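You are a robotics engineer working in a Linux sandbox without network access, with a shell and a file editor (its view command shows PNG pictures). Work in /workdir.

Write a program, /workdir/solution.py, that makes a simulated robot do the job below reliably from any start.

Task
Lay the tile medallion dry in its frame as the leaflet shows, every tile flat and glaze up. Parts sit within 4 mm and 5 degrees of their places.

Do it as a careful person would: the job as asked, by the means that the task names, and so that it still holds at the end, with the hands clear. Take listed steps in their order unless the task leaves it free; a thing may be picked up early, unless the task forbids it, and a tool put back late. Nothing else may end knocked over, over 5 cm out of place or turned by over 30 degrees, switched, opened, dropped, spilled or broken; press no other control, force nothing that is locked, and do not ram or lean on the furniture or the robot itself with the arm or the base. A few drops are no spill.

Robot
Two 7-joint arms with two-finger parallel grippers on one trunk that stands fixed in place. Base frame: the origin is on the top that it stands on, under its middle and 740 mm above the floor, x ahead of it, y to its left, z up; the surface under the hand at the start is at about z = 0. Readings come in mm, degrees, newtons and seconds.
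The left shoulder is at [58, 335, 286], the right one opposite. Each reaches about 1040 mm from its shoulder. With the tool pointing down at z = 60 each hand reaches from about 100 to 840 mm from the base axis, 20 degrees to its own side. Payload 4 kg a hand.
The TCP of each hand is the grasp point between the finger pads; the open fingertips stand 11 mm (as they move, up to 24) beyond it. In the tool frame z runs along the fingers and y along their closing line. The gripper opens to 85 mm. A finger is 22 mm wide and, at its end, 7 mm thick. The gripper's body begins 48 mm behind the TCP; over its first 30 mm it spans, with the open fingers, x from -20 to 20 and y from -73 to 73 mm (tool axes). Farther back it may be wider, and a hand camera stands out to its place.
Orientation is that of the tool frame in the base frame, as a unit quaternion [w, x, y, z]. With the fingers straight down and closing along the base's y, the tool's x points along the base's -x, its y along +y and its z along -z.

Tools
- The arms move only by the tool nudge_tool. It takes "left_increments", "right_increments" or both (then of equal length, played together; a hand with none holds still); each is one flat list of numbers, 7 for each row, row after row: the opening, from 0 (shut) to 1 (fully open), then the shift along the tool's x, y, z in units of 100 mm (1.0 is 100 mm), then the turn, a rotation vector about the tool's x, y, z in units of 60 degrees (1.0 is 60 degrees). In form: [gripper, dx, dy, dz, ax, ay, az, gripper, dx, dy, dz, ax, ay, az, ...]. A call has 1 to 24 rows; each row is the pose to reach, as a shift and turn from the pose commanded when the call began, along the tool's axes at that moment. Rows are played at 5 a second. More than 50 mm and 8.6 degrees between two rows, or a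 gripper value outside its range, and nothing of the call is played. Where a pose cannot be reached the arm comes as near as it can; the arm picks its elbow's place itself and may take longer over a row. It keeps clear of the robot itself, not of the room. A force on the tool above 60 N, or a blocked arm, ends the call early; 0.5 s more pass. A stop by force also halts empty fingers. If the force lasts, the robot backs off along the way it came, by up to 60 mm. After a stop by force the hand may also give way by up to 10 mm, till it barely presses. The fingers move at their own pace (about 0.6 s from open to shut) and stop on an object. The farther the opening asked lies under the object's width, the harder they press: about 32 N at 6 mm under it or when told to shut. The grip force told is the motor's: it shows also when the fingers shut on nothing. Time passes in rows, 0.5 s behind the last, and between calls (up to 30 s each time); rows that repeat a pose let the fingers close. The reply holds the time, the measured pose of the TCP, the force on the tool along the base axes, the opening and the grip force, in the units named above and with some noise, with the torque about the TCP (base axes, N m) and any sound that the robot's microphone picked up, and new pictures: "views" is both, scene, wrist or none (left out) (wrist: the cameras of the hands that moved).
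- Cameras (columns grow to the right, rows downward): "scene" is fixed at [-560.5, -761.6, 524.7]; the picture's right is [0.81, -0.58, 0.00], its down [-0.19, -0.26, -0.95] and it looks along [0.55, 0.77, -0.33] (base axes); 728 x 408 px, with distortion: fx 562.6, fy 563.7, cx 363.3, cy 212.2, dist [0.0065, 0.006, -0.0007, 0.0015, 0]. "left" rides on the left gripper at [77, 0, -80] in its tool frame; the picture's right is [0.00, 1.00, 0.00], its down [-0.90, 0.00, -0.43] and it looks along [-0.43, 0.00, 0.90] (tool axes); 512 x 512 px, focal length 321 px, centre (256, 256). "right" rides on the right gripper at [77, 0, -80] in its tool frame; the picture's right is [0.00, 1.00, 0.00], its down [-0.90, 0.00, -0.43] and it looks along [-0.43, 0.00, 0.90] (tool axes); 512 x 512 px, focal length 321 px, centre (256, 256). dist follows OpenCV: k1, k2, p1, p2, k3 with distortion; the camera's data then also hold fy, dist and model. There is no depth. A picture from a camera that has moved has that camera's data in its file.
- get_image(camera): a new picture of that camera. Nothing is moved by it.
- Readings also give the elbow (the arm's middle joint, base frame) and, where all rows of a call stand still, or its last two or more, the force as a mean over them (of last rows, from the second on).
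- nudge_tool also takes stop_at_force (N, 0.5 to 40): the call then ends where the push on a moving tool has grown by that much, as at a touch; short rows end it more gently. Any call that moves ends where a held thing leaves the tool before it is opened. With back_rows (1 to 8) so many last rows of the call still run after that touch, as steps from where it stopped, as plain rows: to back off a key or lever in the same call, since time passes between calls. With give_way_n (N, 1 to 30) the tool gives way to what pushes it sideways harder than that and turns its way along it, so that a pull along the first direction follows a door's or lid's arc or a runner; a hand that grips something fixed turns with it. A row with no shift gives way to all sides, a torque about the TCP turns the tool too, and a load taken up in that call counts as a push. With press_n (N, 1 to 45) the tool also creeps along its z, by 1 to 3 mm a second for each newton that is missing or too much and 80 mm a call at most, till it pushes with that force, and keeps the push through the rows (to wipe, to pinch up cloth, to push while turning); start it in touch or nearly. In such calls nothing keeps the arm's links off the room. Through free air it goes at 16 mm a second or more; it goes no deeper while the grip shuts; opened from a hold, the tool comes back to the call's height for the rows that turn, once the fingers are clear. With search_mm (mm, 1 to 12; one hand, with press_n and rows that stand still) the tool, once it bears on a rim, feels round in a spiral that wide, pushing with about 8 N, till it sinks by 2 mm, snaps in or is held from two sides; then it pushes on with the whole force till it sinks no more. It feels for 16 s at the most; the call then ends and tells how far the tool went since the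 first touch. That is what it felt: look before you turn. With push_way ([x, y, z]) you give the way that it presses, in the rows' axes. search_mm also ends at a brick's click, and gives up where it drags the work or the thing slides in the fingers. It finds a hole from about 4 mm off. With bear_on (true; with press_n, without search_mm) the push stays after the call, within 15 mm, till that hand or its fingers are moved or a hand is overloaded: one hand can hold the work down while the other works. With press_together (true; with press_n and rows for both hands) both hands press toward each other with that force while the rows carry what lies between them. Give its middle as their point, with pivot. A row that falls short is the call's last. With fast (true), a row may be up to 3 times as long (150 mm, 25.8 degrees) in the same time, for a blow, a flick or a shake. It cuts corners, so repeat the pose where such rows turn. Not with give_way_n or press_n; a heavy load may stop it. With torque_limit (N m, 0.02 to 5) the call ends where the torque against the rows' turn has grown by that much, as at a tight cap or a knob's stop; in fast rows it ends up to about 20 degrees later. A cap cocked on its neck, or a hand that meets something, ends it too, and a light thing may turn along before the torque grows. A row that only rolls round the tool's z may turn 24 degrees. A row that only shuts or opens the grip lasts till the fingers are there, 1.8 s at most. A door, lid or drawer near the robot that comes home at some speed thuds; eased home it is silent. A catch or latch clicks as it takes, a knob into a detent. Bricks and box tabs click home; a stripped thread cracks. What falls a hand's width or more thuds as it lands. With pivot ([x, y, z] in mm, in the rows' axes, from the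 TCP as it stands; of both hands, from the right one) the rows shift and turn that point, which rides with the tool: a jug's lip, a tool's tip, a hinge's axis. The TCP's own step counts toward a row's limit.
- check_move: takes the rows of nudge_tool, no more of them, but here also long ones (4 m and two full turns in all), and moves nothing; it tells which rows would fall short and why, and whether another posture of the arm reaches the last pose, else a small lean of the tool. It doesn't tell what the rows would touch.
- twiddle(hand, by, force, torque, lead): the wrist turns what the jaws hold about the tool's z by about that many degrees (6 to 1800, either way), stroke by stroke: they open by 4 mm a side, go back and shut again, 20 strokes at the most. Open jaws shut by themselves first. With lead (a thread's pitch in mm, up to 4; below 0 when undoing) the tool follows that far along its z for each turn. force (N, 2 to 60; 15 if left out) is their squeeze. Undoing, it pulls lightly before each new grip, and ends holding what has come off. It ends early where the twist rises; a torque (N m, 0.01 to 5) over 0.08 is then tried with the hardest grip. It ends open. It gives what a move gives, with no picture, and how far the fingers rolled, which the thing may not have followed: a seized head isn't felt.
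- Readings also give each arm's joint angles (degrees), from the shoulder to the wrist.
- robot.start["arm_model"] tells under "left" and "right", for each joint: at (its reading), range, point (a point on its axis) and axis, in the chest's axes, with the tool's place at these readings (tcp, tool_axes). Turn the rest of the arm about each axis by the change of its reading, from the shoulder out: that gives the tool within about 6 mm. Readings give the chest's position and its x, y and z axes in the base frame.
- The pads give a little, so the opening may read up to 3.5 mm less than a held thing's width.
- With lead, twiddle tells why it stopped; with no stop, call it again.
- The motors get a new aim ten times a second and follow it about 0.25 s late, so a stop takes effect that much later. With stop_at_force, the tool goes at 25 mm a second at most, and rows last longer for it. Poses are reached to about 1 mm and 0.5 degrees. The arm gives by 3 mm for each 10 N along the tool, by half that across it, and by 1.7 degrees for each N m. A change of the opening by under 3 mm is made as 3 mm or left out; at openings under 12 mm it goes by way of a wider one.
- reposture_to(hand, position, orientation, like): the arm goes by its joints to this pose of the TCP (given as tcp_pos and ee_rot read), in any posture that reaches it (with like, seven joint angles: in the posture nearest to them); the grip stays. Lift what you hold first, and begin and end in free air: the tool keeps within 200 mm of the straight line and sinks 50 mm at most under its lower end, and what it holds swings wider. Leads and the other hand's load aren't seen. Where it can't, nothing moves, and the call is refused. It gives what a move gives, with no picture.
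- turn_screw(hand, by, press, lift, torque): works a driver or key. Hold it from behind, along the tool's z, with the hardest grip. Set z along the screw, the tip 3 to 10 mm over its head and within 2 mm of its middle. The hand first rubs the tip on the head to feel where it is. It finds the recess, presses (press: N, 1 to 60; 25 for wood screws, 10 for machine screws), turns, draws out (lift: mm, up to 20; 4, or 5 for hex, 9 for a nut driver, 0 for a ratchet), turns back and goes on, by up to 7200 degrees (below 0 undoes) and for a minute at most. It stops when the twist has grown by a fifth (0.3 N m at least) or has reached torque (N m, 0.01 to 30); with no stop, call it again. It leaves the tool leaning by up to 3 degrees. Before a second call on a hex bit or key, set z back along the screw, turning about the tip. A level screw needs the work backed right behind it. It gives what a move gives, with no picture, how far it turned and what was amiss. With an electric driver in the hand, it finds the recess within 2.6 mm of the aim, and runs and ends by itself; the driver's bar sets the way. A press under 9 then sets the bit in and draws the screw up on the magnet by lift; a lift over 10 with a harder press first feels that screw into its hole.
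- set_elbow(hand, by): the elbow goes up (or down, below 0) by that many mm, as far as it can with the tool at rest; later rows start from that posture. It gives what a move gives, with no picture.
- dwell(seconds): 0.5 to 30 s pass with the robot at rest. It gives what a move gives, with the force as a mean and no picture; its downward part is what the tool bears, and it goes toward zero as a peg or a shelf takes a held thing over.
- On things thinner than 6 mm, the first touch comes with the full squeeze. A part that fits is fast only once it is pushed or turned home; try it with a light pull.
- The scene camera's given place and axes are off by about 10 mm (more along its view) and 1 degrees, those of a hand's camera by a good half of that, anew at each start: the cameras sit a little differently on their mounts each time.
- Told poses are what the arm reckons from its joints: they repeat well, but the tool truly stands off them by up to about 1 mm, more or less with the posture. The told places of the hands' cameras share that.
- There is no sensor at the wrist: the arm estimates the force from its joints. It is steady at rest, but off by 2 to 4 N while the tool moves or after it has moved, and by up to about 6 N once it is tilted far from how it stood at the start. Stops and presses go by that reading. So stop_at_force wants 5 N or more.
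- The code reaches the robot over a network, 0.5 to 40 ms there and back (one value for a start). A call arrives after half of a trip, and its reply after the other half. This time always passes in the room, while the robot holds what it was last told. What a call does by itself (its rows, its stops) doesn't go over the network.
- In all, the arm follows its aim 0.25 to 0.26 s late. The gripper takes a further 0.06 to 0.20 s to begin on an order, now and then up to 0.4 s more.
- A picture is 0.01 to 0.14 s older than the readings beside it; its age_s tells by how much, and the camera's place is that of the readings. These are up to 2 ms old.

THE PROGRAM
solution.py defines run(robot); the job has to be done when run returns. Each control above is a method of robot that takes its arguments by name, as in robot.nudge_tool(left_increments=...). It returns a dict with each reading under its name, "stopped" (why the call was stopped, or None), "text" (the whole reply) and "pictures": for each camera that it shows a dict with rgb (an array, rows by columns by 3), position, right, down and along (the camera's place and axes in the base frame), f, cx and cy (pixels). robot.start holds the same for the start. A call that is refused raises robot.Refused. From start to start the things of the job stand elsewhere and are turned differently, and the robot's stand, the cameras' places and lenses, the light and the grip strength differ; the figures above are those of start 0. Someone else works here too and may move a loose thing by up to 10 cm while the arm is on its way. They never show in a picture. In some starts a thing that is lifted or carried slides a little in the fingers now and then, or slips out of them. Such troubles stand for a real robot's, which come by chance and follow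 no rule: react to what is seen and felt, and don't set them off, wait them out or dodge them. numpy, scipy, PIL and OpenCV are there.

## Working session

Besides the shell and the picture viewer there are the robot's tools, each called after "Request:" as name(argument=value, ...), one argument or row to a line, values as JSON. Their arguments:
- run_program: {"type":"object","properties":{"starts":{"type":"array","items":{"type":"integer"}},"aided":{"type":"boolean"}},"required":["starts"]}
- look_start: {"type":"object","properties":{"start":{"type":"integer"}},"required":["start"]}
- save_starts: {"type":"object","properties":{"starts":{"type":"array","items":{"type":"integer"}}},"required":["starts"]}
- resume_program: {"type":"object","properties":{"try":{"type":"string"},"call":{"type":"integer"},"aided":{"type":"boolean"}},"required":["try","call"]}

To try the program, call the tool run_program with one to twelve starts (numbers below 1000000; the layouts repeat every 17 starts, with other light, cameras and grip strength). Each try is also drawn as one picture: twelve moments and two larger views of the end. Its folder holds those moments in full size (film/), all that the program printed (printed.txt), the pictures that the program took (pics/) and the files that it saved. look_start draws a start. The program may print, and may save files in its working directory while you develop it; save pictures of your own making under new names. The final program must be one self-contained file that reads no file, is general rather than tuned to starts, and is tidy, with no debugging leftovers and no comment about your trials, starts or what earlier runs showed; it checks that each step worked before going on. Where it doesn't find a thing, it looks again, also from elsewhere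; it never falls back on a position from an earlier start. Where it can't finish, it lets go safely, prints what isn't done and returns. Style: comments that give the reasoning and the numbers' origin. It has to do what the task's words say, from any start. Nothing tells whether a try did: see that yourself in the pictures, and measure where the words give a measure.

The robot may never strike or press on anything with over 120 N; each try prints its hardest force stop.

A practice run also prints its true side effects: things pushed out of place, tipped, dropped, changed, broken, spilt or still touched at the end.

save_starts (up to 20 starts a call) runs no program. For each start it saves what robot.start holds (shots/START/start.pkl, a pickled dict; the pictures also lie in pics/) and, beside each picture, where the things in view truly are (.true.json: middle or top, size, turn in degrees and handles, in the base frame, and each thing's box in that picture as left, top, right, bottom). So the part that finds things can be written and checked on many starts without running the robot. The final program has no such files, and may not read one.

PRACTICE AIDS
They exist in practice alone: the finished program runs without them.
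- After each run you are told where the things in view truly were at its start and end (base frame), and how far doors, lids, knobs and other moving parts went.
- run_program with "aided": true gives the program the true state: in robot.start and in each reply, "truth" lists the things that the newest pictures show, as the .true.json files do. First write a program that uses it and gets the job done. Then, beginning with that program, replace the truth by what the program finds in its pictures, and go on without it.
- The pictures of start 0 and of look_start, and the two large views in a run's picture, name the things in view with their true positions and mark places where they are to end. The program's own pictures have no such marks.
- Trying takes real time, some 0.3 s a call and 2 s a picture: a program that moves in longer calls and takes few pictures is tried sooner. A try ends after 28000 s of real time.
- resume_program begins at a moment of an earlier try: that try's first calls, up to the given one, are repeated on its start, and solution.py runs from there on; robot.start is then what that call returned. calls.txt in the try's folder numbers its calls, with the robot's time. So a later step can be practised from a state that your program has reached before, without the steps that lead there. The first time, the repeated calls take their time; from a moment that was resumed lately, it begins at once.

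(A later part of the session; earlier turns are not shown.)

View /workdir/v/ends.png

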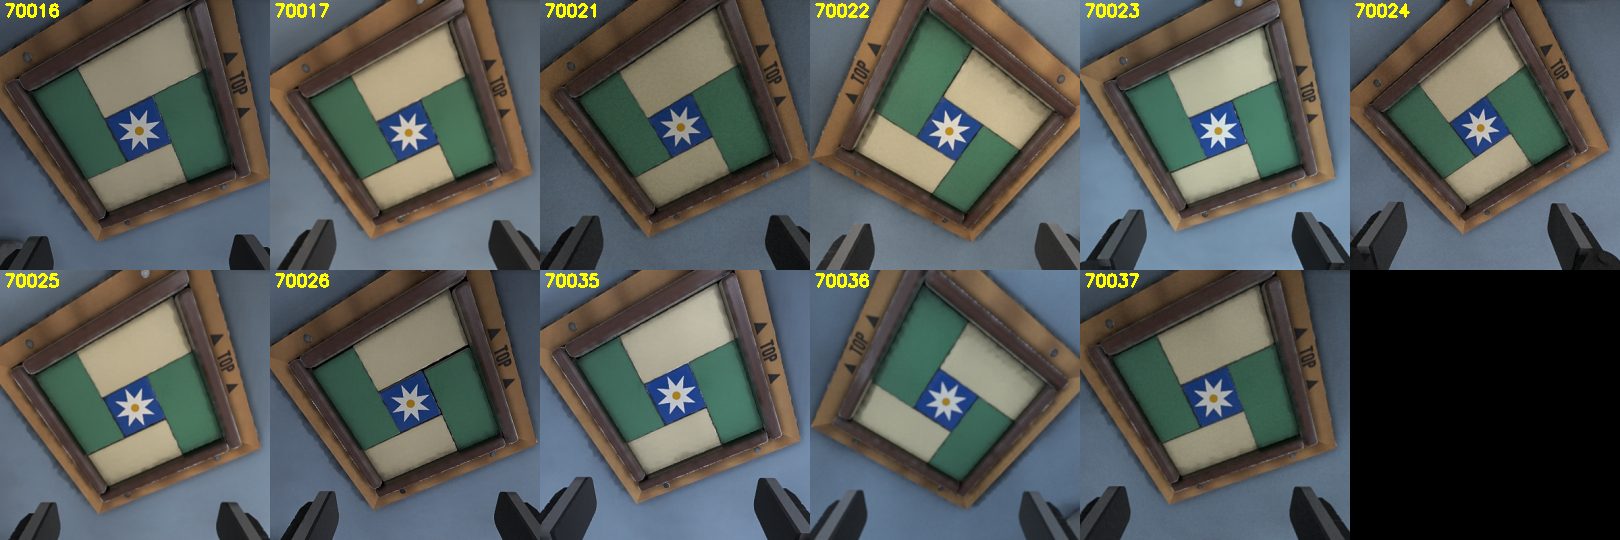

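View /workdir/runs/035_start70035/film.png

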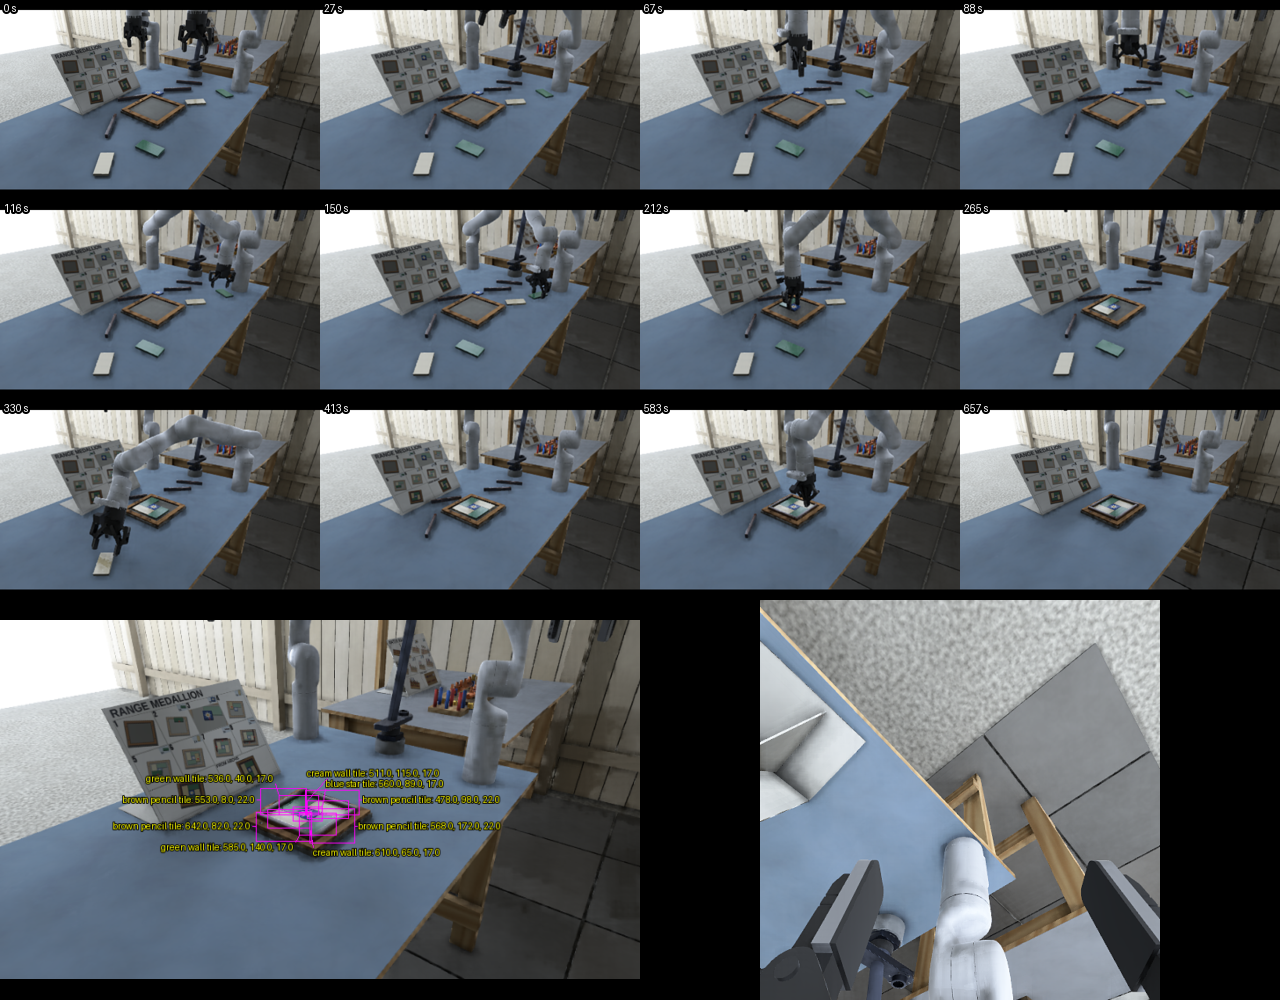

